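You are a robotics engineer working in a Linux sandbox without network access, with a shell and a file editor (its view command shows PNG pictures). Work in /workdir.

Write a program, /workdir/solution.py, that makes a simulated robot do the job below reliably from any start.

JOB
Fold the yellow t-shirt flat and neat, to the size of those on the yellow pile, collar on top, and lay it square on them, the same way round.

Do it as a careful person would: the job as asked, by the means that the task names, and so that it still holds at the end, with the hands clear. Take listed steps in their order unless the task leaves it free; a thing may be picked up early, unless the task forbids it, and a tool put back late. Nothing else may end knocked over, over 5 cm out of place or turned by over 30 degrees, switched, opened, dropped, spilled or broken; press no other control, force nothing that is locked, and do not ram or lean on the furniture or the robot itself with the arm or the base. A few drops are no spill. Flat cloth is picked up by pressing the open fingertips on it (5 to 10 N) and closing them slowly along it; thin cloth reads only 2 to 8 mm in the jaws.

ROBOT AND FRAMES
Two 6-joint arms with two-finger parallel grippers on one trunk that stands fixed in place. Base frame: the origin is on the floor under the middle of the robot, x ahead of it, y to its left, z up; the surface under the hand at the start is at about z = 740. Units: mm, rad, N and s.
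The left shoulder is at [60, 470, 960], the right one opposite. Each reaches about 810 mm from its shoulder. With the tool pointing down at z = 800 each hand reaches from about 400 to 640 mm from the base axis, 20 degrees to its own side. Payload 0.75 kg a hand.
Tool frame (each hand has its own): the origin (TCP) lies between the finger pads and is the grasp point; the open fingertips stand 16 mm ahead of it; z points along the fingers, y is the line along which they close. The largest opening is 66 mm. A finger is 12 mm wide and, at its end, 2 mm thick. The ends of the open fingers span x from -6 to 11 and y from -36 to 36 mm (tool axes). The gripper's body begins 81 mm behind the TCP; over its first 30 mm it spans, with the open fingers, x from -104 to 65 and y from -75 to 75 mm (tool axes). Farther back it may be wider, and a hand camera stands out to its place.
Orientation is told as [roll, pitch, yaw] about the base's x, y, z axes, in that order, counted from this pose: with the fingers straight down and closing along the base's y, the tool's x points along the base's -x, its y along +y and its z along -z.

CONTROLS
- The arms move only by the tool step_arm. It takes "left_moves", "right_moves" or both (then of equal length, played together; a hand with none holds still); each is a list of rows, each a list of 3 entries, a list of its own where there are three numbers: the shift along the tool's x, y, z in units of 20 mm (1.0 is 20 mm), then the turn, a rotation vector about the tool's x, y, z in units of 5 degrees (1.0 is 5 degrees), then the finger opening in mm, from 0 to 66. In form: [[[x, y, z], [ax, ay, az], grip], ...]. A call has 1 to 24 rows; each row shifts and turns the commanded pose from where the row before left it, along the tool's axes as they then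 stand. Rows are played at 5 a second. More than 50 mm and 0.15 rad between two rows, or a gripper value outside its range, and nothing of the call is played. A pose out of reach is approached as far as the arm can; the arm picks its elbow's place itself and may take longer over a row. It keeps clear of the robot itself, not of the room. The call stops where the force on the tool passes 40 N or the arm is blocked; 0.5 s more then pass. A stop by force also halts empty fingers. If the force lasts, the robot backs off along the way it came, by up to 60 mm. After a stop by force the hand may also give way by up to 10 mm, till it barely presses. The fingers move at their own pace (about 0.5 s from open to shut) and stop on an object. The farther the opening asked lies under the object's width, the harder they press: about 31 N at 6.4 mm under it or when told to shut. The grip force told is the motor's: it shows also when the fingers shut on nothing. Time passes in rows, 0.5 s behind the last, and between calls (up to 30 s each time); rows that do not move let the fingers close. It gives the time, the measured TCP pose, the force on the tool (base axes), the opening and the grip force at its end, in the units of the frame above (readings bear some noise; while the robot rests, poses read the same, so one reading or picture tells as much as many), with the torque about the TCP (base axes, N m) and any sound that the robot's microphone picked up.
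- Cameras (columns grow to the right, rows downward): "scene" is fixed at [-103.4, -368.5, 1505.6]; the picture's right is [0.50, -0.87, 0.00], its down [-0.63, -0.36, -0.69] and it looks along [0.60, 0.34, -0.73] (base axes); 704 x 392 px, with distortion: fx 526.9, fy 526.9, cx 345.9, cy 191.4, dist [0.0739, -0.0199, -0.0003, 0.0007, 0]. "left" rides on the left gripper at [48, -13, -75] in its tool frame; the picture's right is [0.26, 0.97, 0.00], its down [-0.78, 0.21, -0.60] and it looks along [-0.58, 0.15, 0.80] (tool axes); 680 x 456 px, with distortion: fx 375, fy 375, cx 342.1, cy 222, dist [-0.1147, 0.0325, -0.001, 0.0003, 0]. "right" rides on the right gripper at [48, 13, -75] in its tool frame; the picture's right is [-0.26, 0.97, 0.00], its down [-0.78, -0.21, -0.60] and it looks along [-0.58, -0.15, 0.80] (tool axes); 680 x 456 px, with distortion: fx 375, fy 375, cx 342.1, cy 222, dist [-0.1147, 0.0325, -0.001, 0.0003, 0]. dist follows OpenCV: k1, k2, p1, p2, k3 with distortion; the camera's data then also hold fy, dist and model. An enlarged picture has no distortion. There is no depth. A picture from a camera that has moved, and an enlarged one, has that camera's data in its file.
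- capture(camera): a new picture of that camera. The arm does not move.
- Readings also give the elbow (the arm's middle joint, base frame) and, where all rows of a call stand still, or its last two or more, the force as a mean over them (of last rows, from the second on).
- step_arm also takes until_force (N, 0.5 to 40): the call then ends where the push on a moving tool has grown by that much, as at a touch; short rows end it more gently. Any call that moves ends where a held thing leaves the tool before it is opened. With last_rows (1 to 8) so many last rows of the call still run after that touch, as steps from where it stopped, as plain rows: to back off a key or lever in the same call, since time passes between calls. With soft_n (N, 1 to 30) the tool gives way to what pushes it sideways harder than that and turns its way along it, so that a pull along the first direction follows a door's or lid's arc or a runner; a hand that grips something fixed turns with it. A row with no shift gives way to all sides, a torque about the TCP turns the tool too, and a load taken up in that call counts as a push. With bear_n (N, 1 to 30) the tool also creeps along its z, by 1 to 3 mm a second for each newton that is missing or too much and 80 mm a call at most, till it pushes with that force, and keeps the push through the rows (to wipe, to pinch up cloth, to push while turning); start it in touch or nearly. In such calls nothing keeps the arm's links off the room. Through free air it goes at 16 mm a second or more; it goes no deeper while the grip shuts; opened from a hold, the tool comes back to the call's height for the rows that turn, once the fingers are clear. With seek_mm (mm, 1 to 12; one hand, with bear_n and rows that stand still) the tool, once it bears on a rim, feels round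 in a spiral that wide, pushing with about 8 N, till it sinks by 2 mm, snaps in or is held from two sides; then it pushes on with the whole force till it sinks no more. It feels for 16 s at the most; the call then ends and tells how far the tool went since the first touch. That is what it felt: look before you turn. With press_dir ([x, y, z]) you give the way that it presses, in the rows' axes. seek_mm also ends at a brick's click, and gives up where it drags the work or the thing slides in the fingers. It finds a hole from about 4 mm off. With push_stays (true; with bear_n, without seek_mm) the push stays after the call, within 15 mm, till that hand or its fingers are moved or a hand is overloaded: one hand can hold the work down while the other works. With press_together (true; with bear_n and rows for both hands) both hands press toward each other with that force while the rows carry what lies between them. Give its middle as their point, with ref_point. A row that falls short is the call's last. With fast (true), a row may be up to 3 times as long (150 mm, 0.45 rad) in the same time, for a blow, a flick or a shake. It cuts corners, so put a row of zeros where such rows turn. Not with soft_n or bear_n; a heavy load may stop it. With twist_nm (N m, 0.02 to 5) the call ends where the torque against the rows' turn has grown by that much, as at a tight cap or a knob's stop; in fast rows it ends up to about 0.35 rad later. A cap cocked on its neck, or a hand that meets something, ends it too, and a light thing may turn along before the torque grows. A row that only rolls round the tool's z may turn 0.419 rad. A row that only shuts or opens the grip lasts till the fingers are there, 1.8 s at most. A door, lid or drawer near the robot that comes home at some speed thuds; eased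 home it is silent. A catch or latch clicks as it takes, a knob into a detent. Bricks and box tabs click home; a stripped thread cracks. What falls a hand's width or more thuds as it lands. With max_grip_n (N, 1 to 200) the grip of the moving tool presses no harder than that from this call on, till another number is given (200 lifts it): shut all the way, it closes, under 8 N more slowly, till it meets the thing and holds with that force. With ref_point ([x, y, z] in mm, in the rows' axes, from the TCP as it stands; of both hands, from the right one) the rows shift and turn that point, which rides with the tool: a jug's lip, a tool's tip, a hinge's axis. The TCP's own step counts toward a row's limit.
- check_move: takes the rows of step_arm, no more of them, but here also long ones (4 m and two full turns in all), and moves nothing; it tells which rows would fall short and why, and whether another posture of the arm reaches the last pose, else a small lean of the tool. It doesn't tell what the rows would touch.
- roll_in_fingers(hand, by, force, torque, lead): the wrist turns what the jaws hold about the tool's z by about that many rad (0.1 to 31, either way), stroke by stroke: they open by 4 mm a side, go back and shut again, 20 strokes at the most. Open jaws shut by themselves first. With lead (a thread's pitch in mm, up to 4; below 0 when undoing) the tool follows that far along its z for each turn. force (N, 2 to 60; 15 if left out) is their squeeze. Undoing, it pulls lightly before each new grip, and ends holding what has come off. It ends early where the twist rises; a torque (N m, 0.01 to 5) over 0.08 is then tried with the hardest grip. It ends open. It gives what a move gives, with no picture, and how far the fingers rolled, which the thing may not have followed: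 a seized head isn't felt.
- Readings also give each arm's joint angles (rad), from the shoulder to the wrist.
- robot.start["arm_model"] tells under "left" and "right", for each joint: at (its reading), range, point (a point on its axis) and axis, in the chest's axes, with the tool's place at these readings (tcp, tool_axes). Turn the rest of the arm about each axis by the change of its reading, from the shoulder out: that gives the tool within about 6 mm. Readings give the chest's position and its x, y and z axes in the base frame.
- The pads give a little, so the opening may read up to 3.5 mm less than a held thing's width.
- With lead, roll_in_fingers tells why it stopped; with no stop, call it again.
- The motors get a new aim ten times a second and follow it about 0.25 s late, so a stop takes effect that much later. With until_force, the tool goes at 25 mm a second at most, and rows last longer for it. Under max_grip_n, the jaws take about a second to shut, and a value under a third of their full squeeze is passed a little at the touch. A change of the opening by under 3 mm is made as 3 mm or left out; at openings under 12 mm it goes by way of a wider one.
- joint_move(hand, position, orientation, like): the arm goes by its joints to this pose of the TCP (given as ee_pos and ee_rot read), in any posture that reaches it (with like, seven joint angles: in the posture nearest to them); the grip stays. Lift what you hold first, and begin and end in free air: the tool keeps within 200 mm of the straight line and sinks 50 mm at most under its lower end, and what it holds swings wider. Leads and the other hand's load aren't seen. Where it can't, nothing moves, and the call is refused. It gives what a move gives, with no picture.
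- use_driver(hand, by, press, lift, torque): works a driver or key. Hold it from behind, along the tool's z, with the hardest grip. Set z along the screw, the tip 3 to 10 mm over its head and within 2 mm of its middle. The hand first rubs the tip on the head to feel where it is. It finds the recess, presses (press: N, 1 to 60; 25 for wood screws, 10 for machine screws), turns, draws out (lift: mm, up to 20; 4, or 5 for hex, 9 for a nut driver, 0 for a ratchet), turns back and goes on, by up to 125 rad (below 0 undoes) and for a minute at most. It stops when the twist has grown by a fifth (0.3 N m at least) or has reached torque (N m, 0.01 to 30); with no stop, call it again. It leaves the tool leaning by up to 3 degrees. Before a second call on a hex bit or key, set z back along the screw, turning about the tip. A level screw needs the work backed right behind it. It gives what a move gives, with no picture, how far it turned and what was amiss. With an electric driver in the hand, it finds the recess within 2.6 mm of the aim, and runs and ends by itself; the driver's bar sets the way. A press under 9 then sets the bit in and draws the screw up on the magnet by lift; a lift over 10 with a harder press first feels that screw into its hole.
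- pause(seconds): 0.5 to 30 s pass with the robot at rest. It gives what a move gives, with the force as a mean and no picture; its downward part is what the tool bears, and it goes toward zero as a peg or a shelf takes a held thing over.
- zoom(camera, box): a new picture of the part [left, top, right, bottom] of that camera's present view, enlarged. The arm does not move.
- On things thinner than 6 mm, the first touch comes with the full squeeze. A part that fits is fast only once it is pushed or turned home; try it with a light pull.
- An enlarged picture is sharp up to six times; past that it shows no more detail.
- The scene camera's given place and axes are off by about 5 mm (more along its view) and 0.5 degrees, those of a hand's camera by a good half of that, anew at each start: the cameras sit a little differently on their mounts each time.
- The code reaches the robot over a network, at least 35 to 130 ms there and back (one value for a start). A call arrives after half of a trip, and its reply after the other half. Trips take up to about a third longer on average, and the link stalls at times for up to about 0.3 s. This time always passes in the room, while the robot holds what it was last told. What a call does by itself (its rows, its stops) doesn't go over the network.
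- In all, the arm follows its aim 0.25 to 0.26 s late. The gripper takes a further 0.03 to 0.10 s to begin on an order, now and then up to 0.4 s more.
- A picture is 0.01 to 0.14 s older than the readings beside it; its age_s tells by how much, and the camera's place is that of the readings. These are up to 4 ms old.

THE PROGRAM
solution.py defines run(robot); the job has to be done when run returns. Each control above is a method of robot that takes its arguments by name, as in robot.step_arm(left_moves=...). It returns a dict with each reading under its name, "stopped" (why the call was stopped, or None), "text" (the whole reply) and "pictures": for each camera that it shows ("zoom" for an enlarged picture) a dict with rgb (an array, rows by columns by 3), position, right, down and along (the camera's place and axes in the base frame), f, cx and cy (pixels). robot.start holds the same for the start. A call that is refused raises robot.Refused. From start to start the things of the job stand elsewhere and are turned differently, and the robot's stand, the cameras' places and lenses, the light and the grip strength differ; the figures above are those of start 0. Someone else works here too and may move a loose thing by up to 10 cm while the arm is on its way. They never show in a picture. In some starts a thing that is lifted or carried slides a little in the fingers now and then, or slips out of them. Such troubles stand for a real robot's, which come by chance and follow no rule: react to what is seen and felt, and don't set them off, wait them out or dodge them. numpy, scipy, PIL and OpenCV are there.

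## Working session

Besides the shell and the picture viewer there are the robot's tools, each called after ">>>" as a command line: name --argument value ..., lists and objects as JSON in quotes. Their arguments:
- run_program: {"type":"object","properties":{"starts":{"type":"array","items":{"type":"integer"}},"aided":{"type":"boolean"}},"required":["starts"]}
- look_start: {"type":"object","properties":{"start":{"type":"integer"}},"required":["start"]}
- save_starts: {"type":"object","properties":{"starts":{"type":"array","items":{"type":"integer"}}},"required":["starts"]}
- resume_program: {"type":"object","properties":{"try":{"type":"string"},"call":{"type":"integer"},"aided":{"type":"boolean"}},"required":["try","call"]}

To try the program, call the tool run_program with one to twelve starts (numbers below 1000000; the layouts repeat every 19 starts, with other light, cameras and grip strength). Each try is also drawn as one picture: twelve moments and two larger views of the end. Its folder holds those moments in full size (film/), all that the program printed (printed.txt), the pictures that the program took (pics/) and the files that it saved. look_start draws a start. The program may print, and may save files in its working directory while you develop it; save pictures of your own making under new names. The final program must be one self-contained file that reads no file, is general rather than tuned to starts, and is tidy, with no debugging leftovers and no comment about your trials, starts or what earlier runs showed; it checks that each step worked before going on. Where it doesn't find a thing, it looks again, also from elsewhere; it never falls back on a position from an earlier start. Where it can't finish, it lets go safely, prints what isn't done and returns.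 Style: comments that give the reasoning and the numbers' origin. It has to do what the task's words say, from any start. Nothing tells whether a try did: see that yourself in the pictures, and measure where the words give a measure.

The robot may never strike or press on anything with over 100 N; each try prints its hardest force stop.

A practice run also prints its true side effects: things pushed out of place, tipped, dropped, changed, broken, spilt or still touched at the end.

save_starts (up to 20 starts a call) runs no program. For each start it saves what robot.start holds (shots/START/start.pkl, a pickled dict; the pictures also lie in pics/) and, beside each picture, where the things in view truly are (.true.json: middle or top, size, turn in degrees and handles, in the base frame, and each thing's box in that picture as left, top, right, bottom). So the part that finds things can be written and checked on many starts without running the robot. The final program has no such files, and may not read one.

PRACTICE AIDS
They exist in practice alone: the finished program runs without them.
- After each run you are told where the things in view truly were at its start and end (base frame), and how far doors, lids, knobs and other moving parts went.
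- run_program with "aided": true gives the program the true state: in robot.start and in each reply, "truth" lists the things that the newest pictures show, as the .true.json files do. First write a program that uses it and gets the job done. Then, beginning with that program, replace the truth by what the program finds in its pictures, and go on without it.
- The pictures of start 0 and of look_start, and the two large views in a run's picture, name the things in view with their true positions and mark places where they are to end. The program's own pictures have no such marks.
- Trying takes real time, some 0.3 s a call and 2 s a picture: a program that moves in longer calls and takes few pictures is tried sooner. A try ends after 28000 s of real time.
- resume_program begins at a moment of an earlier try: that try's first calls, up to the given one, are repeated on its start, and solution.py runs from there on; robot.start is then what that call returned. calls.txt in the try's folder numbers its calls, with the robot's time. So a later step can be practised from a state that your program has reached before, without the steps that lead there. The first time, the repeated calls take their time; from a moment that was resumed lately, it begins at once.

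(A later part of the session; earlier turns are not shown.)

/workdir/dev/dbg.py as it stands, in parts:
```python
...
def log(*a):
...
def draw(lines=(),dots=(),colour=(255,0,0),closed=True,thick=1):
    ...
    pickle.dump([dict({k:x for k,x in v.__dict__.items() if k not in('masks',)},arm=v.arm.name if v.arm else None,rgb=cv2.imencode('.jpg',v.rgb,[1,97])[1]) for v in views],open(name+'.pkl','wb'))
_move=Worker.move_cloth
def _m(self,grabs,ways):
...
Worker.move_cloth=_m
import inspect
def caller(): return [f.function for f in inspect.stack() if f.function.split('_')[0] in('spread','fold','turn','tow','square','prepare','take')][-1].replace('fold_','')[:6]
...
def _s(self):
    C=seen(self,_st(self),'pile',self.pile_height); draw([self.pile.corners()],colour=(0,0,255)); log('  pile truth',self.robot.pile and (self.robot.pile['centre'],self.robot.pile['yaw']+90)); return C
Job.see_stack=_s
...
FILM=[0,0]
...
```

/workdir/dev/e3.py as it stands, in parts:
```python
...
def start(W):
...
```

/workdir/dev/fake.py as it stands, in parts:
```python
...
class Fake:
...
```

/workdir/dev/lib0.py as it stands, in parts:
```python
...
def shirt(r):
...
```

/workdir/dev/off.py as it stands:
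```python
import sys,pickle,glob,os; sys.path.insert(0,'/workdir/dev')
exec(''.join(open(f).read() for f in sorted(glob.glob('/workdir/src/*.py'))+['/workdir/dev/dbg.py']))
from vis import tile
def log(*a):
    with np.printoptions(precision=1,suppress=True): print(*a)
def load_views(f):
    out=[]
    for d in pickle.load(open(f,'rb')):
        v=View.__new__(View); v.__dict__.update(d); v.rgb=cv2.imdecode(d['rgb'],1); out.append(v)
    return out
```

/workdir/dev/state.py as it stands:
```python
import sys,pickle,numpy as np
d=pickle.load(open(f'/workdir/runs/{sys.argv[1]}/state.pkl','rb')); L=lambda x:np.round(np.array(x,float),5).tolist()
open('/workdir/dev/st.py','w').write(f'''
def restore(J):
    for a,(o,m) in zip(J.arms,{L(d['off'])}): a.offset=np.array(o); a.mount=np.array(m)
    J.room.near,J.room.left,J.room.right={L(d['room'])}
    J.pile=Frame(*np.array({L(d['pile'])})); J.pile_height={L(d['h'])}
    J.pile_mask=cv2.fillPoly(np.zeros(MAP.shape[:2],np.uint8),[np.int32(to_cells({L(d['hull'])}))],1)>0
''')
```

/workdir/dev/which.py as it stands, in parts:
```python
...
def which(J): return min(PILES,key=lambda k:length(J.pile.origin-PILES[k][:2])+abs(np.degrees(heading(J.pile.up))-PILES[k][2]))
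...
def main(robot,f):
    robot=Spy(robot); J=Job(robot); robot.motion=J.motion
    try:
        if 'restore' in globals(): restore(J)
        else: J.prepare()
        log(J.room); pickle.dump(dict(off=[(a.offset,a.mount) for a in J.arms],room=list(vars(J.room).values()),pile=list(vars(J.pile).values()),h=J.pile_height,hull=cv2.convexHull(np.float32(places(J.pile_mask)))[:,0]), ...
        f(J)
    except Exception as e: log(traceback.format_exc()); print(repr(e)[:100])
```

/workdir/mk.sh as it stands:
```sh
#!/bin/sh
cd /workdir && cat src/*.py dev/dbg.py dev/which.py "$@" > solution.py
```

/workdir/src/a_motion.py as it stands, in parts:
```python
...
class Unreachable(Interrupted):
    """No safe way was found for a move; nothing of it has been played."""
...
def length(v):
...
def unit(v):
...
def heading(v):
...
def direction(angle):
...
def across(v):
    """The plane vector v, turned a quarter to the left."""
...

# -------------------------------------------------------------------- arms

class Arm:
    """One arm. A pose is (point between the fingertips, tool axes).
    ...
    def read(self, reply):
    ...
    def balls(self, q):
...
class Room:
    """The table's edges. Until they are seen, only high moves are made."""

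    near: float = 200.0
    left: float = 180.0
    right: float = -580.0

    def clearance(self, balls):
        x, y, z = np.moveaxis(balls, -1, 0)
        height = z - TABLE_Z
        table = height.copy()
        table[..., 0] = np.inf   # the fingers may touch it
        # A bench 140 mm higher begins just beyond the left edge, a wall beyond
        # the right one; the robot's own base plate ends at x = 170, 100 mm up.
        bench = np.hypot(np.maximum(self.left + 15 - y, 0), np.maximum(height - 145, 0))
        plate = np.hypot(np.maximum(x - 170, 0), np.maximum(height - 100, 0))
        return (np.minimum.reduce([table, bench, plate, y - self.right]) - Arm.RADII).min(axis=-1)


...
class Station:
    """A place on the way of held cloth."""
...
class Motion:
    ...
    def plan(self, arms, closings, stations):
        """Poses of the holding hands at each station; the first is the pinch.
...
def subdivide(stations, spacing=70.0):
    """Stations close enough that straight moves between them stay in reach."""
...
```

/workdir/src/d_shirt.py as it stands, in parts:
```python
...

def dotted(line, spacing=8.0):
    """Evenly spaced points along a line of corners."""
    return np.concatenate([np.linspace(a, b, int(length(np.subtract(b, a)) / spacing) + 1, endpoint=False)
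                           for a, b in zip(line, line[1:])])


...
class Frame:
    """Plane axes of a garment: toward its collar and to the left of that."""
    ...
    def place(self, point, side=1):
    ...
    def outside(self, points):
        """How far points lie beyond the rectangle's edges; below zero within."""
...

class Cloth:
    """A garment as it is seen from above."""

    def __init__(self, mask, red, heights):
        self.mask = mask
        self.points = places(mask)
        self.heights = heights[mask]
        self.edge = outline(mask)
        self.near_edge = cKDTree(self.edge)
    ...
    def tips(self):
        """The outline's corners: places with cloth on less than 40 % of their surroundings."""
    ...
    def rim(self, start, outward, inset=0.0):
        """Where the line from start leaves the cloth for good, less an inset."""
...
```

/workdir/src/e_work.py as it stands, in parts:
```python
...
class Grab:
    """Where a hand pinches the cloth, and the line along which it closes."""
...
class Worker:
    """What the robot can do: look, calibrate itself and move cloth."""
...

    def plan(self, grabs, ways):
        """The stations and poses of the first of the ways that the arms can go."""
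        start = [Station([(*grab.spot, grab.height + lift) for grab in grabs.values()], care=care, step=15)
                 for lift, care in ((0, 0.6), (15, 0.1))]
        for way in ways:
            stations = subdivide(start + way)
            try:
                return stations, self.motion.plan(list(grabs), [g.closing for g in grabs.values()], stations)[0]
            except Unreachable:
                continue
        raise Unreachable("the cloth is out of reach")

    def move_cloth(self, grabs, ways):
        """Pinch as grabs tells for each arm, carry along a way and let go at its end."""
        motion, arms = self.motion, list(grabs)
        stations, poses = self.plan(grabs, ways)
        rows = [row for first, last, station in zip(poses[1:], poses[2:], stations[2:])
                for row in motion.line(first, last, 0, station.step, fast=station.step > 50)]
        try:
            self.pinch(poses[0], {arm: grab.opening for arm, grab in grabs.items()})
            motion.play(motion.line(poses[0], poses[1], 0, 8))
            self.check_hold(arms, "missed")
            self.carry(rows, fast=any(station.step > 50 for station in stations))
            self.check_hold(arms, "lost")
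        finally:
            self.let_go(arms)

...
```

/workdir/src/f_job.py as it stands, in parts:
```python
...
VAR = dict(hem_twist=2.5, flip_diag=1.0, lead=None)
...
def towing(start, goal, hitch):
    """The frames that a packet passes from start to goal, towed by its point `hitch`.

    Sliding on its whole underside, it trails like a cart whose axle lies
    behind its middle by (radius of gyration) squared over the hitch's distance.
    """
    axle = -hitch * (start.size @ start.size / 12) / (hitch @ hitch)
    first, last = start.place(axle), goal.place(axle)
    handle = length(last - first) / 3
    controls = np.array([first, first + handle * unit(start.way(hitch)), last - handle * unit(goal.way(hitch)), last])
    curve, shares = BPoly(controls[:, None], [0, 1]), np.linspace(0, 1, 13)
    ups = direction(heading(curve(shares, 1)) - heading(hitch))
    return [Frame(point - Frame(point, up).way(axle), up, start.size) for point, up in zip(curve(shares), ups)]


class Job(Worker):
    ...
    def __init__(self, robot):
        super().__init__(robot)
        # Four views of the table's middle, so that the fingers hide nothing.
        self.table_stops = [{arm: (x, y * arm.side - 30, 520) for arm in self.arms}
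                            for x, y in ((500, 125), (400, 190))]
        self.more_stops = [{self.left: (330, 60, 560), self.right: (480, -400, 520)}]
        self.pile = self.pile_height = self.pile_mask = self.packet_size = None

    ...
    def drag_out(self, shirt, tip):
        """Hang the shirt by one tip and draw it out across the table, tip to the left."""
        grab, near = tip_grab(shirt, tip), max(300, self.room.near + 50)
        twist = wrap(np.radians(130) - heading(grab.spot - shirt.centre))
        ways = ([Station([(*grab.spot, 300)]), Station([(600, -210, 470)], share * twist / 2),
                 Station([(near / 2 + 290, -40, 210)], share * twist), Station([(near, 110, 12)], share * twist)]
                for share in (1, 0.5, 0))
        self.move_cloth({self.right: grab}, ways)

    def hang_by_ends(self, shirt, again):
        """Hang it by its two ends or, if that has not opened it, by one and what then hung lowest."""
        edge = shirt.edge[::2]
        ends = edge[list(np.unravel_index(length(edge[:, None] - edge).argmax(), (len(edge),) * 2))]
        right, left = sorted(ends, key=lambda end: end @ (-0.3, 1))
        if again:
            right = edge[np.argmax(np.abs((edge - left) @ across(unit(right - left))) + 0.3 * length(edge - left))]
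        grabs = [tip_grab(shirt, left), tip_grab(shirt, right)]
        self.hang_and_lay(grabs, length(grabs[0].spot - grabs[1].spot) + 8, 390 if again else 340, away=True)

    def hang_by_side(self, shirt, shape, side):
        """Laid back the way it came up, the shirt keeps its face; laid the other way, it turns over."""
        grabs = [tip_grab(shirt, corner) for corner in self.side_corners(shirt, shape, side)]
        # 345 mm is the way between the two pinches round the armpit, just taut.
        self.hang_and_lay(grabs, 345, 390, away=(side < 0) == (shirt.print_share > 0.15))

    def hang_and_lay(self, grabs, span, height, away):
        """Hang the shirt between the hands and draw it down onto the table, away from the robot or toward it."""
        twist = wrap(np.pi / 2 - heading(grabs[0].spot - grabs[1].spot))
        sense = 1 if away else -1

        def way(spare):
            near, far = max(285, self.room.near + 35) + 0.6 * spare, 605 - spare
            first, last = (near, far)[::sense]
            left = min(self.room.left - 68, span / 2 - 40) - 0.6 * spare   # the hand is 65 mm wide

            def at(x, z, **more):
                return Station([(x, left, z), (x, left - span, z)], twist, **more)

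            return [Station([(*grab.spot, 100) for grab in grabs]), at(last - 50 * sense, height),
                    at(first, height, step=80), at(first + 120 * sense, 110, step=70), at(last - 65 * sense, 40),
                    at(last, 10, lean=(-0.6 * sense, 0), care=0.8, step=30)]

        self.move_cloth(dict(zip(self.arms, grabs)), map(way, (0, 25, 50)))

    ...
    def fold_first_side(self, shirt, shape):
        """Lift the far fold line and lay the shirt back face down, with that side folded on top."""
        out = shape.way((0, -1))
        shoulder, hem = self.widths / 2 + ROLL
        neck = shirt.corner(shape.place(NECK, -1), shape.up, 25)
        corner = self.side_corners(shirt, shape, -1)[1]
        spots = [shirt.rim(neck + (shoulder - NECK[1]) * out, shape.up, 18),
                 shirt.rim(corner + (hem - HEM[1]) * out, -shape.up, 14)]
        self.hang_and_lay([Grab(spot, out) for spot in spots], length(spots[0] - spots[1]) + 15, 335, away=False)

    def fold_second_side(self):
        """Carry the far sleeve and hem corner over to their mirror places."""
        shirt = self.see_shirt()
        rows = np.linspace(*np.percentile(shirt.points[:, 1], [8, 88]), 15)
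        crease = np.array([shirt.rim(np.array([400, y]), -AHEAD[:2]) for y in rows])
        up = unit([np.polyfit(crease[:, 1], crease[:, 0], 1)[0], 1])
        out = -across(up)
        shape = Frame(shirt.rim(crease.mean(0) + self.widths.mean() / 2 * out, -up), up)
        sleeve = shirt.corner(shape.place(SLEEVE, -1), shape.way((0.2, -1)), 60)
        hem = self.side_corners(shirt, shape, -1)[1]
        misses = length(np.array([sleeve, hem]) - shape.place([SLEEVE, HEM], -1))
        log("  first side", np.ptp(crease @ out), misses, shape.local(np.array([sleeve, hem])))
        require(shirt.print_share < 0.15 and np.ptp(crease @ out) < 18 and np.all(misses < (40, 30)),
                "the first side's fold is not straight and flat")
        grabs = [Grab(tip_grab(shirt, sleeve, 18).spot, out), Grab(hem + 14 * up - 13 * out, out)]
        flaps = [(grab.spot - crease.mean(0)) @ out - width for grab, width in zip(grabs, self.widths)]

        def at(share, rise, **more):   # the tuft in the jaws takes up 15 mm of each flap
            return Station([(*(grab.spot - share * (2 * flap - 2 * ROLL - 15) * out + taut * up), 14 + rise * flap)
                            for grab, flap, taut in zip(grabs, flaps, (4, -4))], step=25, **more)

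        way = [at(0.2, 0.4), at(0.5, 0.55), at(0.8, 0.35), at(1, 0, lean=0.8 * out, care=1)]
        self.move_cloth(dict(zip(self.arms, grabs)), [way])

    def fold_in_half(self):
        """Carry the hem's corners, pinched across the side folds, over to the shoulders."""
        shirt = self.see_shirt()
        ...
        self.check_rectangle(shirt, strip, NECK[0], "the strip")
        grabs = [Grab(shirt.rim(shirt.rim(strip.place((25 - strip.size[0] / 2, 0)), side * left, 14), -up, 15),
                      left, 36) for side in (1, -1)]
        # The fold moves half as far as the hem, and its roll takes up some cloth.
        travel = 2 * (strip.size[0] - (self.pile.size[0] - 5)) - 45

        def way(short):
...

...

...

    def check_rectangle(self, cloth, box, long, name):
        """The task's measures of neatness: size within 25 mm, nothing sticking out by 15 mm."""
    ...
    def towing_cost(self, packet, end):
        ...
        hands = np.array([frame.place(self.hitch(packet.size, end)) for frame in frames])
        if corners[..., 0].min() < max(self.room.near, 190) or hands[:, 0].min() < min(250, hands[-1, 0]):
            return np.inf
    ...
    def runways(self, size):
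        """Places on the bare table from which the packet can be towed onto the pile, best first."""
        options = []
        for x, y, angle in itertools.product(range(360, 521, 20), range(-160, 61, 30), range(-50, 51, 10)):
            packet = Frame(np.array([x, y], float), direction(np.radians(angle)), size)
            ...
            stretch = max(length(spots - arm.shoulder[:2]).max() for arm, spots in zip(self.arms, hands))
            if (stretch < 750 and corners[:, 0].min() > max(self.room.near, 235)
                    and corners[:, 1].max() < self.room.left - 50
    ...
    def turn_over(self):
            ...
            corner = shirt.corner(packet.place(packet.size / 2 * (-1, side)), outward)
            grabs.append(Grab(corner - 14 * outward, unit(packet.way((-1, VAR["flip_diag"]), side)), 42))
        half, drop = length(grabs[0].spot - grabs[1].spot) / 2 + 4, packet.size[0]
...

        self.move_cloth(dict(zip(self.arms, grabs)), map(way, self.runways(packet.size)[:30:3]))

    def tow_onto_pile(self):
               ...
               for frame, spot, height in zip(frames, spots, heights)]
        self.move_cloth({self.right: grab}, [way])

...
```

View /workdir/pics/a.jpg

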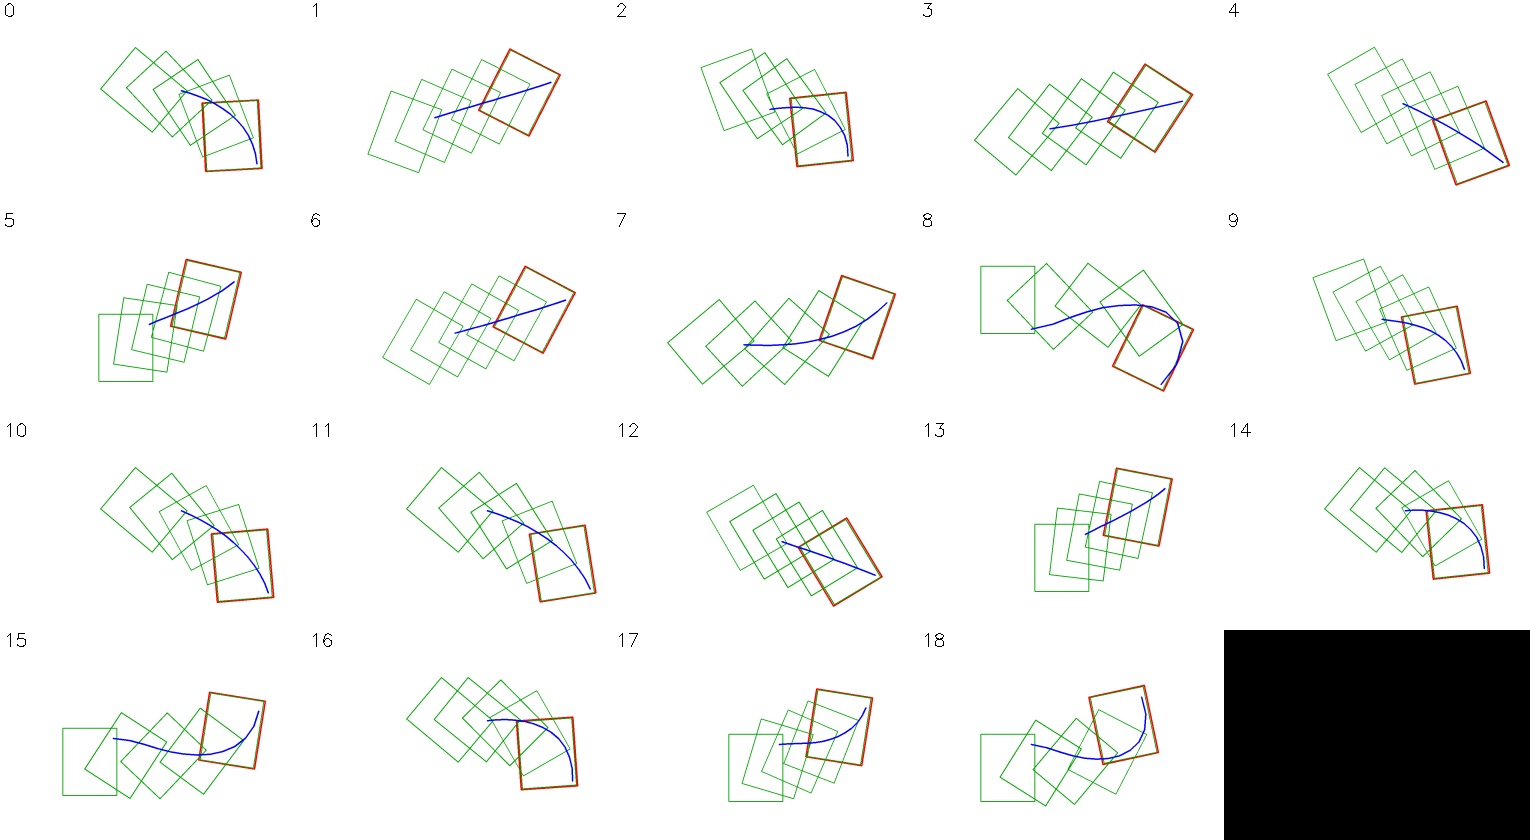

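```bash
cd /workdir; python3 - <<'E'
s=open('src/f_job.py').read()
s=s.replace('''    handle = length(last - first) / 3
    controls = np.array([first, first + handle * unit(start.way(hitch)), last - handle * unit(goal.way(hitch)), last])
''','''    distance = length(last - first)   # the longer handle at the goal makes the last stretch the straightest
    controls = np.array([first, first + 0.3 * distance * unit(start.way(hitch)),
                         last - 0.45 * distance * unit(goal.way(hitch)), last])
''')
s=s.replace("corners[..., 0].min() < max(self.room.near, 190) or","corners[..., 0].min() < self.room.near - 40 or")
s=s.replace("range(360, 521, 20), range(-160, 61, 30), range(-50, 51, 10)","range(340, 581, 20), range(-190, 61, 25), range(-60, 61, 10)").replace("corners[:, 0].min() > max(self.room.near, 235)","corners[:, 0].min() > max(self.room.near - 10, 228)")
open('src/f_job.py','w').write(s)
E
python3 dev/runway.py
```

```text
0 414 [ 540. -190.] 40.0 -1 0.46 0.5
1 252 [380. -15.] -20.0 1 0.07 0.4
2 291 [ 520. -115.] 20.0 -1 0.69 0.4
3 373 [380. -15.] -30.0 1 0.08 0.5
4 417 [ 520. -165.] 30.0 -1 0.1 0.6
5 234 [360. -90.] -10.0 1 0.11 0.4
6 351 [380. -15.] -30.0 1 0.07 0.7
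7 427 [380.  10.] -20.0 1 0.38 0.7
8 422 [380.  10.] -20.0 1 0.59 0.8
9 285 [ 520. -115.] 20.0 -1 0.4 0.6
10 427 [ 540. -190.] 40.0 -1 0.31 0.8
11 417 [ 540. -190.] 40.0 -1 0.28 0.7
12 352 [ 460. -140.] 30.0 -1 0.01 0.6
13 335 [ 360. -140.] -10.0 1 0.1 0.8
14 425 [ 540. -165.] 30.0 -1 0.72 0.8
15 351 [380.  10.] -10.0 1 0.57 0.8
16 428 [ 540. -190.] 40.0 -1 0.72 1.0
17 387 [360. -65.] -10.0 1 0.47 0.9
18 296 [360.  35.] 0.0 1 1.0 0.7
```

View /workdir/pics/a.jpg

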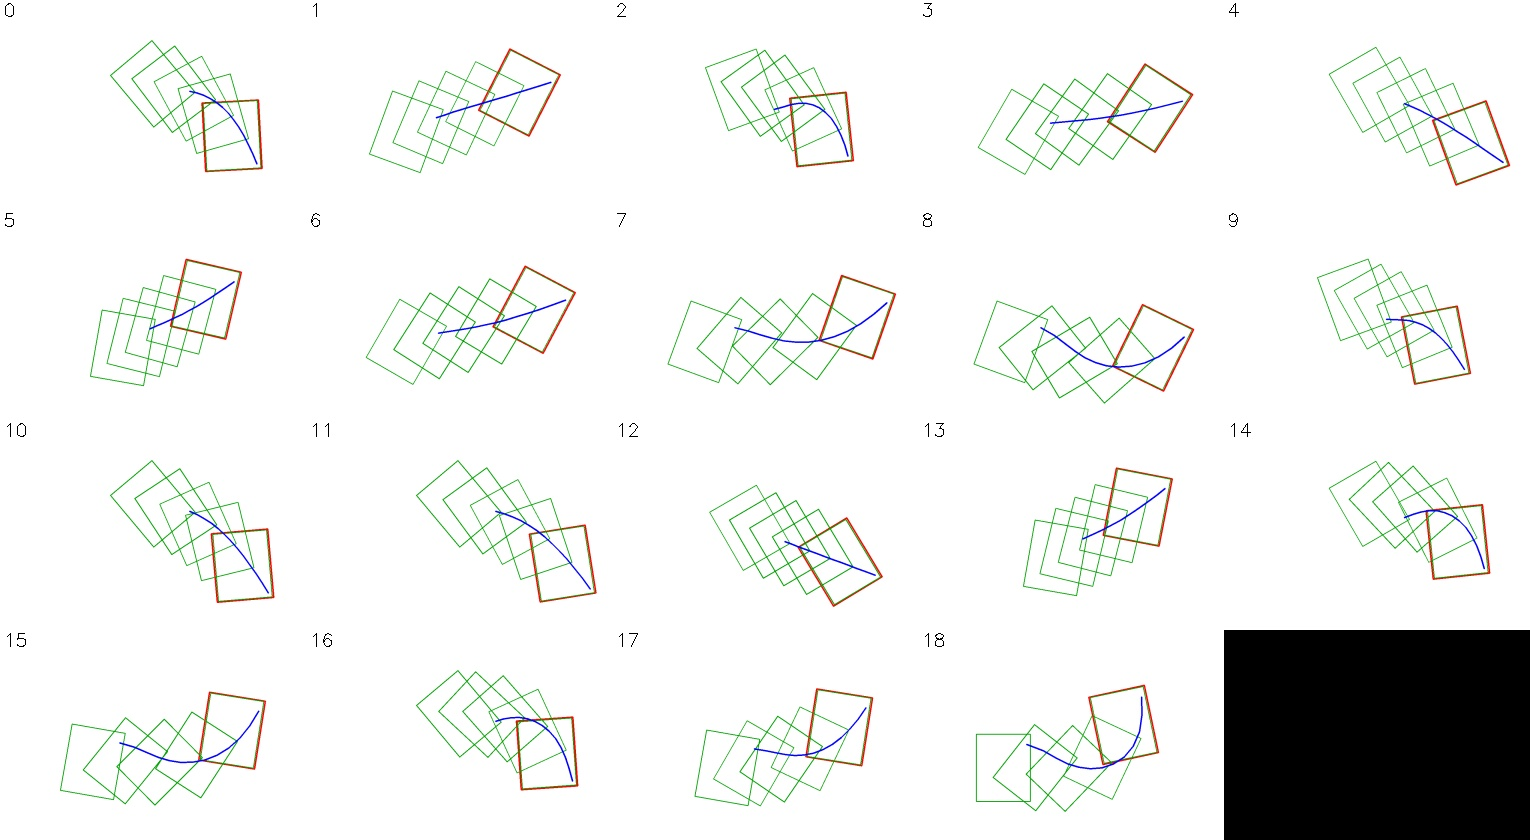

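```bash
cd /workdir; cat > dev/h1.py <<'E'
def steps(J,names):
    for name in names:
        for k in range(3):
            try:
                FILM[0]={'turn_over':8,'tow_onto_pile':6}.get(name,0); getattr(J,name)(); break
            except Unreachable: raise
            except Interrupted as e: log('INTERRUPTED',name,e)
        FILM[0]=0
ALL=['spread_and_fold_first_side','fold_second_side','fold_in_half','turn_over','tow_onto_pile','square_up']
def go(J):
    n=which(J); VAR.update(lax=30,hem_twist=(2.5,0)[n%3==0],flip_diag=(1.0,0.0)[n%2]); log('VAR',n,VAR)
    steps(J,ALL)
def run(robot): main(robot,go)
E
cat > /tmp/fk.py <<'E'
def require(c,m):
    if not c: log('REQ',m)
def restore(J):
    J.room.near,J.room.left,J.room.right=210,188,-636; J.pile=Frame(np.array([522.,-367]),direction(-.23),np.array([229.,189])); J.pile_height=5; J.pile_mask=J.pile.outside(MAP[...,:2])<10
E
./mk.sh dev/h1.py /tmp/fk.py; time python3 dev/fake.py 5 runs/012_start13/top0[1-4]*.jpg runs/012_start5/top0[78]*.jpg runs/015_start5/top02*.jpg runs/022_start5/top01*.jpg runs/020_start5/top02*.jpg; grep -v -E "^  #|TRUTH" /tmp/fk/log.txt | cut -c1-220
```

```text
Unreachable('the cloth is out of reach')
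Room(near=210, left=188, right=-636)
VAR 5 {'hem_twist': 2.5, 'flip_diag': 0.0, 'lead': None, 'lax': 30}
LOOK 1 spread area 0.21 print 0.03 H [4.7 4.9 4.9 5.  5.1] call 7
  fit agreement 0.12 [-1.   0.3]
MOVE [('r', array([566.6, -82.2]), -54.0)]
  plan cost 0.81 cpu 0.5 [('r', 'off', 0.0, 'z0', array([0.3, 0.2]), 'z1', array([-0. ,  0.2]))] to [[300, 110, 12]]
LOOK 2 spread area 0.39 print 0.84 H [4.7 4.9 5.  5.  5.1] call 28
  fit agreement 0.19 [-0.4  0.9]
MOVE [('l', array([314. , 105.3]), 25.0), ('r', array([ 621.4, -207.9]), -116.0)]
  plan cost 2.12 cpu 2.1 [('l', 'off', 0.0, 'z0', array([-0.1,  0.2]), 'z1', array([0.4, 0. ])), ('r', 'off', 0.0, 'z0', array([ 0.3, -0.1]), 'z1', array([-0.1,  0.2]))] to [[605, 120, 10], [605, -327, 10]]
LOOK 3 spread area 0.64 print 0.66 H [4.7 4.9 5.  5.  5.1] call 49
  fit agreement 0.53 [0.5 0.9]
MOVE [('l', array([443.2, 172.8]), 41.0), ('r', array([ 349.5, -140.1]), 106.0)]
  plan cost 2.20 cpu 2.4 [('l', 'off', -30.0, 'z0', array([-0.1,  0.5]), 'z1', array([ 0.2, -0.1])), ('r', 'off', 0.0, 'z0', array([-0., -0.]), 'z1', array([ 0.2, -0.1]))] to [[285, 120, 10], [285, -225, 10]]
LOOK 4 spread area 0.93 print 1.18 H [4.7 4.9 5.  5.  5.1] call 70
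  fit agreement 0.81 [0.2 1. ]
MOVE [('l', array([608.8, 111.8]), -13.0), ('r', array([ 528.2, -249.1]), -13.0)]
  plan cost 5.37 cpu 2.1 [('l', 'off', -65.0, 'z0', array([0.6, 0.1]), 'z1', array([0.3, 0.1])), ('r', 'off', 0.0, 'z0', array([-0., -0.]), 'z1', array([ 0.2, -0. ]))] to [[285, 120, 10], [285, -265, 10]]
LOOK 5 second area 0.72 print 0.00 H [4.6 4.8 4.9 5.  5.2] call 91
  first side 14.99502299078597 [28.9 14.4] [[ 315.6 -209.8]
 [   2.4 -140.8]]
MOVE [('l', array([579.1,  67.9]), -1.0), ('r', array([ 507.4, -229. ]), -1.0)]
  plan cost 1.45 cpu 0.5 [('l', 'off', 15.0, 'z0', array([ 0.1, -0.5]), 'z1', array([0.3, 0.1])), ('r', 'off', 0.0, 'z0', array([-0., -0.]), 'z1', array([ 0.2, -0. ]))] to [[403, 76, 14], [429, -231, 14]]
LOOK 6 in_hal area 0.50 print 0.00 H [4.5 4.8 4.9 5.  5.2] call 111
  RECT the strip [382.  -31.2] 92.0 [429.9 175.4] bulges [9.5 3.1 1.9] fill 0.91
MOVE [('l', array([ 316.2, -233.1]), -178.0), ('r', array([ 460.4, -227.1]), -178.0)]
  unreachable the left hand cannot follow the cloth's way [[302.0, 133.0, 28.0], [452.0, 140.0, 28.0]]
  unreachable the left hand cannot follow the cloth's way [[302.0, 121.0, 28.0], [452.0, 128.0, 28.0]]
  unreachable the left hand cannot follow the cloth's way [[303.0, 109.0, 28.0], [453.0, 116.0, 28.0]]
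Traceback (most recent call last):
  File "/workdir/solution.py", line 1446, in main
    f(J)
    ~^^^
  File "/workdir/solution.py", line 1459, in go
    steps(J,ALL)
    ~~~~~^^^^^^^
  File "/workdir/solution.py", line 1452, in steps
    FILM[0]={'turn_over':8,'tow_onto_pile':6}.get(name,0); getattr(J,name)(); break
                                                           ~~~~~~~~~~~~~~~^^
  File "/workdir/solution.py", line 1202, in fold_in_half
    self.move_cloth(dict(zip(self.arms, grabs)), map(way, (0, 12, 24)))
    ~~~~~~~~~~~~~~~^^^^^^^^^^^^^^^^^^^^^^^^^^^^^^^^^^^^^^^^^^^^^^^^^^^^
  File "/workdir/solution.py", line 1386, in _m
    return _move(self,grabs,ways)
  File "/workdir/solution.py", line 869, in move_cloth
    stations, poses = self.plan(grabs, ways)
                      ~~~~~~~~~^^^^^^^^^^^^^
  File "/workdir/solution.py", line 864, in plan
    raise Unreachable("the cloth is out of reach")
solution.Unreachable: the cloth is out of reach

real	0m19.902s
user	0m19.432s
sys	0m0.889s
```

```bash
cd /workdir; cat > /tmp/t.py <<'E'
exec(open('/workdir/dev/off.py').read()); exec(open('/workdir/dev/which.py').read())
from fake import Fake
J=Job(Fake(5)); up=np.array([0,1.]); left=across(up)
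for L in (188,240):
  J.room.left=L
  for y0 in(-250,-233,-215,-195):
    for tw in (0,2.5):
        grabs=[Grab(np.array([x,y0*1.]),left) for x in(314,450)]
        at=lambda s,h,**k:Station([(*(g.spot+s*360*up+3*side*left),h) for g,side in zip(grabs,(1,-1))],s*tw*np.array([1,-1]),step=25,**k)
        print(L,y0,tw,end=' ')
        try: J.plan(dict(zip(J.arms,grabs)),[[at(.2,90),at(.5,160),at(.78,100),at(1,28,lean=-.8*up,care=.5)]])
        except Unreachable: pass
E
python3 /tmp/t.py | sed 's/array//g' | cut -c1-170
```

```text
188 -250 0   unreachable the left hand cannot follow the cloth's way [[311.0, 110.0, 28.0], [453.0, 110.0, 28.0]]
188 -250 2.5   unreachable the left hand cannot follow the cloth's way [[311.0, 110.0, 28.0], [453.0, 110.0, 28.0]]
188 -233 0   unreachable the left hand cannot follow the cloth's way [[311.0, 127.0, 28.0], [453.0, 127.0, 28.0]]
188 -233 2.5   unreachable the left hand cannot follow the cloth's way [[311.0, 127.0, 28.0], [453.0, 127.0, 28.0]]
188 -215 0   unreachable the left hand cannot follow the cloth's way [[311.0, 145.0, 28.0], [453.0, 145.0, 28.0]]
188 -215 2.5   unreachable the left hand cannot follow the cloth's way [[311.0, 145.0, 28.0], [453.0, 145.0, 28.0]]
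188 -195 0   unreachable the left hand cannot follow the cloth's way [[311.0, 165.0, 28.0], [453.0, 165.0, 28.0]]
188 -195 2.5   unreachable the left hand cannot follow the cloth's way [[311.0, 165.0, 28.0], [453.0, 165.0, 28.0]]
240 -250 0   unreachable the left hand cannot follow the cloth's way [[311.0, 110.0, 28.0], [453.0, 110.0, 28.0]]
240 -250 2.5   unreachable the left hand cannot follow the cloth's way [[311.0, 110.0, 28.0], [453.0, 110.0, 28.0]]
240 -233 0   unreachable the left hand cannot follow the cloth's way [[311.0, 127.0, 28.0], [453.0, 127.0, 28.0]]
240 -233 2.5   unreachable the left hand cannot follow the cloth's way [[311.0, 127.0, 28.0], [453.0, 127.0, 28.0]]
240 -215 0   unreachable the left hand cannot follow the cloth's way [[311.0, 145.0, 28.0], [453.0, 145.0, 28.0]]
240 -215 2.5   unreachable the left hand cannot follow the cloth's way [[311.0, 145.0, 28.0], [453.0, 145.0, 28.0]]
240 -195 0   unreachable the left hand cannot follow the cloth's way [[311.0, 165.0, 28.0], [453.0, 165.0, 28.0]]
240 -195 2.5   unreachable the left hand cannot follow the cloth's way [[311.0, 165.0, 28.0], [453.0, 165.0, 28.0]]
```

```bash
cd /workdir; cat > /tmp/t.py <<'E'
exec(open('/workdir/dev/off.py').read().replace("exec(''.join(open(f).read() for","exec(''.join(open(f).read().replace('            ahead = direction(yaws)[:, None]','            print(arm.name,np.degrees(off).round(),flip>0,free.sum(1))\\n            ahead = direction(yaws)[:, None]') for")); exec(open('/workdir/dev/which.py').read())
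from fake import Fake
J=Job(Fake(5)); up=np.array([0,1.]); left=across(up); J.room.left=240;y0=-215;tw=0
grabs=[Grab(np.array([x,y0*1.]),left) for x in(314,450)]
at=lambda s,h,**k:Station([(*(g.spot+s*360*up+3*side*left),h) for g,side in zip(grabs,(1,-1))],s*tw*np.array([1,-1]),step=25,**k)
try: J.plan(dict(zip(J.arms,grabs)),[[at(.2,90),at(.5,160),at(.78,100),at(1,28,lean=-.8*up,care=.5)]])
except Unreachable: pass
E
python3 /tmp/t.py | sed 's/array//g' | cut -c1-170 | head -12; grep -A1 MOVE runs/015_start5/log.txt | cut -c1-200
```

```text
  unreachable the left hand cannot follow the cloth's way [[311.0, 145.0, 28.0], [453.0, 145.0, 28.0]]
MOVE ['left'] [(array([374., 148.]), 90.0)] to [[378, 208, 10]]
  plan cost 0.07 cpu 0.0 [('l', 'off', 0.0, 'z0', array([ 0., -0.]), 'z1', array([-0. ,  0.3]))]
--
MOVE ['left', 'right'] [(array([ 314.3, -172.9]), 2.0), (array([ 456.2, -167.1]), 2.0)] to [[299.0, 190.0, 28.0], [451.0, 196.0, 28.0]]
the right hand cannot follow the cloth's way
MOVE ['left', 'right'] [(array([ 314.3, -172.9]), 2.0), (array([ 456.2, -167.1]), 2.0)] to [[300.0, 170.0, 28.0], [451.0, 176.0, 28.0]]
the right hand cannot follow the cloth's way
MOVE ['left', 'right'] [(array([ 314.3, -172.9]), 2.0), (array([ 456.2, -167.1]), 2.0)] to [[300.0, 150.0, 28.0], [452.0, 156.0, 28.0]]
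  plan cost 3.92 cpu 0.9 [('l', 'off', 0.0, 'z0', array([ 0. , -0.6]), 'z1', array([-0.2, -0.5])), ('r', 'off', 0.0, 'z0', array([0., 0.]), 'z1', array([0.4, 0.6]))]
```

```bash
cd /workdir; python3 - <<'E'
import re
d=open('src/d_shirt.py').read(); a=open('src/a_motion.py').read()
i,j=d.index('def dotted'),d.index('class Cloth:')
blk=d[i:j]; d=d[:i]+d[j:]
a=a.replace('# -------------------------------------------------------------------- arms',blk+'# -------------------------------------------------------------------- arms')
a=a.replace('''    """The table's edges. Until they are seen, only high moves are made."""
''','''    """The table's edges and the pile. Until they are seen, only high moves are made."""
''').replace('''    right: float = -580.0

''','''    right: float = -580.0
    pile: Frame = None
    pile_height: float = 0.0

    def ground(self, xy, margin):
        """The pile's height where it lies within the margin, sloping off to the table's."""
        return np.clip(self.pile_height + margin - self.pile.outside(xy), 0, self.pile_height) if self.pile else 0

''').replace('''        table = height.copy()
''','''        table = height - self.ground(balls[..., :2], Arm.RADII / 2)
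''')
open('src/a_motion.py','w').write(a); open('src/d_shirt.py','w').write(d)
e=open('src/e_work.py').read()
e=e.replace('''            stations = subdivide(start + way)
''','''            stations = subdivide(start + way)
            for station in stations[2:]:   # the fingers pass over the pile, never through it
                station.tips = np.array(station.tips, float)
                station.tips[:, 2] = np.maximum(station.tips[:, 2], 1.45 * self.room.ground(station.tips[:, :2], 20))
''')
open('src/e_work.py','w').write(e)
s=open('src/f_job.py').read()
s=s.replace("self.pile = self.pile_height = self.pile_mask","self.pile_mask")
s=s.replace('''self.hang_and_lay(grabs, length(grabs[0].spot - grabs[1].spot) + 8, 390 if again else 340, away=True)''','''self.hang_and_lay(grabs, length(grabs[0].spot - grabs[1].spot) + 8, 390 if again else 340,
                          away=True, near=max(295, self.room.near + 40), left=self.room.left - 60)''')
s=s.replace('''away=(side < 0) == (shirt.print_share > 0.15))''','''away=(side < 0) == (shirt.print_share > 0.15),
                          near=max(250, self.room.near), left=min(135, self.room.left - 68))''')
s=s.replace("def hang_and_lay(self, grabs, span, height, away):","def hang_and_lay(self, grabs, span, height, away, near, left):")
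s=s.replace('''            near, far = max(285, self.room.near + 35) + 0.6 * spare, 605 - spare
            first, last = (near, far)[::sense]
            left = min(self.room.left - 68, span / 2 - 40) - 0.6 * spare   # the hand is 65 mm wide

            def at(x, z, **more):
                return Station([(x, left, z), (x, left - span, z)], twist, **more)
''','''            first, last = (near + 0.6 * spare, 605 - spare)[::sense]

            def at(x, z, **more):
                return Station([(x, y - 0.6 * spare, z) for y in (left, left - span)], twist, **more)
''')
s=s.replace('''+ 15, 335, away=False)''','''+ 15, 335,
                          away=False, near=max(280, self.room.near + 22), left=min(165, self.room.left - 33))''')
s=s.replace('''side * left, 14), -up, 15),''','''side * left, 14), -up, VAR["up"]),''')
s=s.replace('''travel = 2 * (strip.size[0] - (self.pile.size[0] - 5)) - 45''','''travel = 2 * (strip.size[0] - (self.pile.size[0] - 29) - VAR["up"] - VAR["c"])''')
s=s.replace('''            grabs.append(Grab(corner - 14 * outward, unit(''','''            inset = np.clip(self.pile.size[0] - 24 - packet.size[0], 8, 28)
            spot = shirt.rim(shirt.rim(corner + 25 * packet.up, packet.way((0, side)), 14), -packet.up, inset)
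            grabs.append(Grab(spot, unit(''')
s=s.replace("stretch < 750","stretch < 740")
s=s.replace("self.pile_height","self.room.pile_height"); s=re.sub(r"self\.pile\b(?!_)","self.room.pile",s)
open('src/f_job.py','w').write(s)
for f in('dev/dbg.py','dev/which.py','dev/state.py','dev/runway.py','/tmp/fk.py'):
    t=open(f).read(); t=re.sub(r"\b(self|J)\.pile_height",r"\1.room.pile_height",t); t=re.sub(r"\b(self|J)\.pile\b(?!_)",r"\1.room.pile",t)
    t=t.replace("room=list(vars(J.room).values())","room=list(vars(J.room).values())[:3]").replace("log(J.room);","log('Room',list(vars(J.room).values())[:3]);"); open(f,'w').write(t)
t=open('dev/h1.py').read().replace("hem_twist=(2.5,0)[n%3==0],","**(dict(hem_twist=2.5,up=40,c=10) if n in(0,1,2,3,12,13) else dict(hem_twist=0,up=25,c=50)),"); open('dev/h1.py','w').write(t)
E
cat > /tmp/sh.py <<'E'
import cv2,numpy as np,glob
for n,f,dx,dy in (('a','012_start13/top04',-45,0),('b','012_start5/top07',-15,18),('c','012_start5/top08',-15,18),('d','015_start5/top02',-15,-40)):
    m=cv2.imread(glob.glob('/workdir/runs/'+f+'*')[0]); cv2.imwrite(f'/tmp/{n}.jpg',np.roll(m,(-dx,-dy),(0,1)))
m=cv2.imread(glob.glob('/workdir/runs/022_start5/top01*')[0]); M=cv2.getRotationMatrix2D((283,425),80,1); M[:,2]+=(120,30); r=cv2.warpAffine(m,M,m.shape[1::-1],borderMode=1); m[300:610,260:545]=r[300:610,260:545]; cv2.imwrite('/tmp/e.jpg',m)
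E
python3 /tmp/sh.py; ./mk.sh dev/h1.py /tmp/fk.py; python3 dev/fake.py 5 runs/012_start13/top0[2-3]*.jpg /tmp/[a-e].jpg runs/020_start5/top02*.jpg; grep -v -E "^  #|TRUTH|LOOK" /tmp/fk/log.txt | sed 's/array//g' | cut -c1-200
```

```text
Unreachable('the cloth is out of reach')
Room [210, 188, -636]
VAR 5 {'hem_twist': 0, 'flip_diag': 0.0, 'lead': None, 'lax': 30, 'up': 25, 'c': 50}
  fit agreement 0.19 [-0.4  0.9]
MOVE [('r', ([ 621.4, -207.9]), -116.0)]
  plan cost 1.00 cpu 0.7 [('r', 'off', 0.0, 'z0', ([ 0.3, -0.1]), 'z1', ([-0. ,  0.2]))] to [[300, 110, 12]]
  fit agreement 0.53 [0.5 0.9]
MOVE [('l', ([443.2, 172.8]), 41.0), ('r', ([ 349.5, -140.1]), 106.0)]
  plan cost 2.58 cpu 3.6 [('l', 'off', -30.0, 'z0', ([-0.1,  0.5]), 'z1', ([-0.1,  0.2])), ('r', 'off', 0.0, 'z0', ([-0., -0.]), 'z1', ([-0., -0.]))] to [[250, 120, 10], [250, -225, 10]]
  fit agreement 0.81 [0.2 1. ]
MOVE [('l', ([564.1, 111.5]), -13.0), ('r', ([ 481.7, -247.4]), -13.0)]
  plan cost 3.19 cpu 1.8 [('l', 'off', 45.0, 'z0', ([ 0.1, -0.1]), 'z1', ([0.1, 0.4])), ('r', 'off', 0.0, 'z0', ([0., 0.]), 'z1', ([0., 0.]))] to [[280, 155, 10], [280, -228, 10]]
  first side 14.817078585763113 [30.  14.1] [[ 312.3 -209.6]
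 [   0.5 -140.9]]
MOVE [('l', ([563.3,  85.4]), -1.0), ('r', ([ 492.3, -210.7]), -1.0)]
  plan cost 1.33 cpu 0.5 [('l', 'off', 15.0, 'z0', ([ 0.1, -0.3]), 'z1', ([0.5, 0.1])), ('r', 'off', -0.0, 'z0', ([-0., -0.]), 'z1', ([ 0.2, -0. ]))] to [[388, 94, 14], [414, -213, 14]]
  RECT the strip [367.4 -14.2] 92.0 [427.7 174. ] bulges [7.8 3.5 2.6] fill 0.92
MOVE [('l', ([ 299.9, -205. ]), -178.0), ('r', ([ 444.1, -198.9]), -178.0)]
  unreachable the left hand cannot follow the cloth's way [[288.0, 100.0, 28.0], [438.0, 106.0, 28.0]]
  unreachable the left hand cannot follow the cloth's way [[288.0, 88.0, 28.0], [439.0, 94.0, 28.0]]
  unreachable the left hand cannot follow the cloth's way [[289.0, 76.0, 28.0], [439.0, 82.0, 28.0]]
Traceback (most recent call last):
  File "/workdir/solution.py", line 1458, in main
    f(J)
    ~^^^
  File "/workdir/solution.py", line 1471, in go
    steps(J,ALL)
    ~~~~~^^^^^^^
  File "/workdir/solution.py", line 1464, in steps
    FILM[0]={'turn_over':8,'tow_onto_pile':6}.get(name,0); getattr(J,name)(); break
                                                           ~~~~~~~~~~~~~~~^^
  File "/workdir/solution.py", line 1212, in fold_in_half
    self.move_cloth(dict(zip(self.arms, grabs)), map(way, (0, 12, 24)))
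    ~~~~~~~~~~~~~~~^^^^^^^^^^^^^^^^^^^^^^^^^^^^^^^^^^^^^^^^^^^^^^^^^^^^
  File "/workdir/solution.py", line 1398, in _m
    return _move(self,grabs,ways)
  File "/workdir/solution.py", line 878, in move_cloth
    stations, poses = self.plan(grabs, ways)
                      ~~~~~~~~~^^^^^^^^^^^^^
  File "/workdir/solution.py", line 873, in plan
    raise Unreachable("the cloth is out of reach")
solution.Unreachable: the cloth is out of reach
```

```bash
cd /workdir; python3 - <<'E'
e=open('src/e_work.py').read()
i,j=e.index('    def plan(self, grabs, ways):'),e.index('        rows = [row for first')
e=e[:i]+'''    def plan(self, options):
        """The grabs, stations and poses of the first option that the arms can do."""
        for grabs, way in options:
            start = [Station([(*grab.spot, grab.height + lift) for grab in grabs], care=care, step=15)
                     for lift, care in ((0, 0.6), (15, 0.1))]
            stations = subdivide(start + way)
            for station in stations[2:]:   # the fingers pass over the pile, never through it
                station.tips = np.array(station.tips, float)
                station.tips[:, 2] = np.maximum(station.tips[:, 2], 1.45 * self.room.ground(station.tips[:, :2], 20))
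            arms = self.arms[-len(grabs):]
            try:
                return dict(zip(arms, grabs)), stations, self.motion.plan(arms, [g.closing for g in grabs], stations)[0]
            except Unreachable:
                continue
        raise Unreachable("the cloth is out of reach")

    def move_cloth(self, options):
        """Pinch, carry along a way and let go at its end.

        An option is (grabs, way): two grabs are for the left and right hand, one for the right.
        """
        grabs, stations, poses = self.plan(options)
        motion, arms = self.motion, list(grabs)
'''+e[j:]
open('src/e_work.py','w').write(e)
s=open('src/f_job.py').read()
s=s.replace("self.move_cloth({self.right: grab}, ways)","self.move_cloth(([grab], way) for way in ways)")
s=s.replace("self.move_cloth(dict(zip(self.arms, grabs)), map(way, (0, 25, 50)))","self.move_cloth((grabs, way(spare)) for spare in (0, 25, 50))")
s=s.replace("self.move_cloth(dict(zip(self.arms, grabs)), [way])","self.move_cloth([(grabs, way)])")
s=s.replace("self.move_cloth(dict(zip(self.arms, grabs)), map(way, self.runways(packet.size)[:30:3]))","self.move_cloth((grabs, way(goal)) for goal in self.runways(packet.size)[:30:3])")
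s=s.replace("self.move_cloth({self.right: grab}, [way])","self.move_cloth([([grab], way)])")
s=s.replace('''self.move_cloth({self.right: Grab(spot, unit(shift), 44, self.room.pile_height)},
                            [[Station([(*goal, self.room.pile_height + 20)], twist, step=10)]])''','''self.move_cloth([([Grab(spot, unit(shift), 44, self.room.pile_height)],
                              [Station([(*goal, self.room.pile_height + 20)], twist, step=10)])])''')
i,j=s.index("        grabs = [Grab(shirt.rim(shirt.rim(strip"),s.index("    def check_rectangle")
s=s[:i]+'''        edges = [shirt.rim(strip.place((35 - strip.size[0] / 2, 0)), side * left, 14) for side in (1, -1)]

        def option(inset):
            grabs = [Grab(shirt.rim(edge, -up, inset), left, 36) for edge in edges]
            # The fold moves half as far as the hem, and its roll takes up some cloth.
            travel = 2 * (strip.size[0] - (self.room.pile.size[0] - 29) - inset - VAR["c"])

            def at(share, height, **more):
                return Station([(*(grab.spot + share * travel * up + 3 * side * left), height)
                                for grab, side in zip(grabs, (1, -1))],
                               share * VAR["hem_twist"] * np.array([1, -1]), step=25, **more)

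            return grabs, [at(0.2, 90), at(0.5, 150), at(0.78, 100), at(1, 28, lean=-0.8 * up, care=0.5)]

        self.move_cloth(map(option, range(VAR["up"], 80, 10)))

'''+s[j:]
open('src/f_job.py','w').write(s)
d=open('dev/dbg.py').read()
i,j=d.index('_move=Worker.move_cloth'),d.index('import inspect')
d=d[:i]+'''_wp=Worker.plan
def _m(self,options):
    r=_wp(self,options); grabs=r[0]
    log('MOVE',[(a.name[0],g.spot,np.degrees(heading(g.closing)).round()) for a,g in grabs.items()])
    draw([[g.spot-g.opening/2*unit(g.closing),g.spot+g.opening/2*unit(g.closing)] for g in grabs.values()],colour=(0,120,0),thick=2)
    return r
Worker.plan=_m
'''+d[j:]
open('dev/dbg.py','w').write(d)
E
./mk.sh dev/h1.py /tmp/fk.py; python3 dev/fake.py 5 /tmp/[a-e].jpg runs/020_start5/top02*.jpg; grep -v -E "^  #|TRUTH|LOOK" /tmp/fk/log.txt | sed 's/array//g' | cut -c1-200 | tail -n +10
```

```text
IndexError('list index out of range')
  RECT the strip [367.4 -14.2] 92.0 [427.7 174. ] bulges [7.8 3.5 2.6] fill 0.92
  unreachable the left hand cannot follow the cloth's way [[288.0, 100.0, 28.0], [439.0, 106.0, 28.0]]
  plan cost 2.24 cpu 1.0 [('l', 'off', 15.0, 'z0', ([ 0.2, -0.6]), 'z1', ([ 0.1, -0.3])), ('r', 'off', 0.0, 'z0', ([0., 0.]), 'z1', ([0.2, 0.5]))] to [[289, 90, 28], [439, 96, 28]]
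MOVE [('l', ([ 299.9, -195. ]), -178.0), ('r', ([ 444.1, -188.9]), -178.0)]
PILE [ 505.9 -422.4] -10.5 [240.  197.5] 4.9 truth ([522.0, -367.0, 771.0], -13.0)
  RECT the packet [364.5 103.7] 94.0 [203.7 180.9] bulges [1.9 3.5 3.3] fill 0.89
  plan cost 4.51 cpu 4.2 [('l', 'off', 0.0, 'z0', ([0.2, 0. ]), 'z1', ([-0.,  0.])), ('r', 'off', -15.0, 'z0', ([ 0.5, -0.1]), 'z1', ([-0.1,  0.2]))] to [[246, -87, 26], [246, -243, 26]]
MOVE [('l', ([443.1,  26. ]), -86.0), ('r', ([295.,  14.]), -86.0)]
  RECT the packet [382.  -81.1] 84.0 [221.7 206.8] bulges [ 0.8 13.8  5.7] fill 0.85
  TOW end 1 cost 1.5954640693618722 hitch [ 92.7 -64.3]
  plan cost 0.81 cpu 0.2 [('r', 'off', -15.0, 'z0', ([-0.1,  0.3]), 'z1', ([ 0., -0.]))] to [[585, -503, 25]]
MOVE [('r', ([456.3,   3.8]), 29.0)]
REQ the shirt is not on the pile
Traceback (most recent call last):
  File "/workdir/solution.py", line 1464, in main
    f(J)
    ~^^^
  File "/workdir/solution.py", line 1477, in go
    steps(J,ALL)
    ~~~~~^^^^^^^
  File "/workdir/solution.py", line 1470, in steps
    FILM[0]={'turn_over':8,'tow_onto_pile':6}.get(name,0); getattr(J,name)(); break
                                                           ~~~~~~~~~~~~~~~^^
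  File "/workdir/solution.py", line 1326, in square_up
    shirt = self.see_stack()
  File "/workdir/solution.py", line 1418, in _s
    C=seen(self,_st(self),'pile',self.room.pile_height); draw([self.room.pile.corners()],colour=(0,0,255)); log('  pile truth',self.robot.pile and (self.robot.pile['centre'],self.robot.pile['yaw']+90)
                ~~~^^^^^^
  File "/workdir/solution.py", line 1322, in see_stack
    return Cloth(parts[0], red, heights)
                 ~~~~~^^^
IndexError: list index out of range
```

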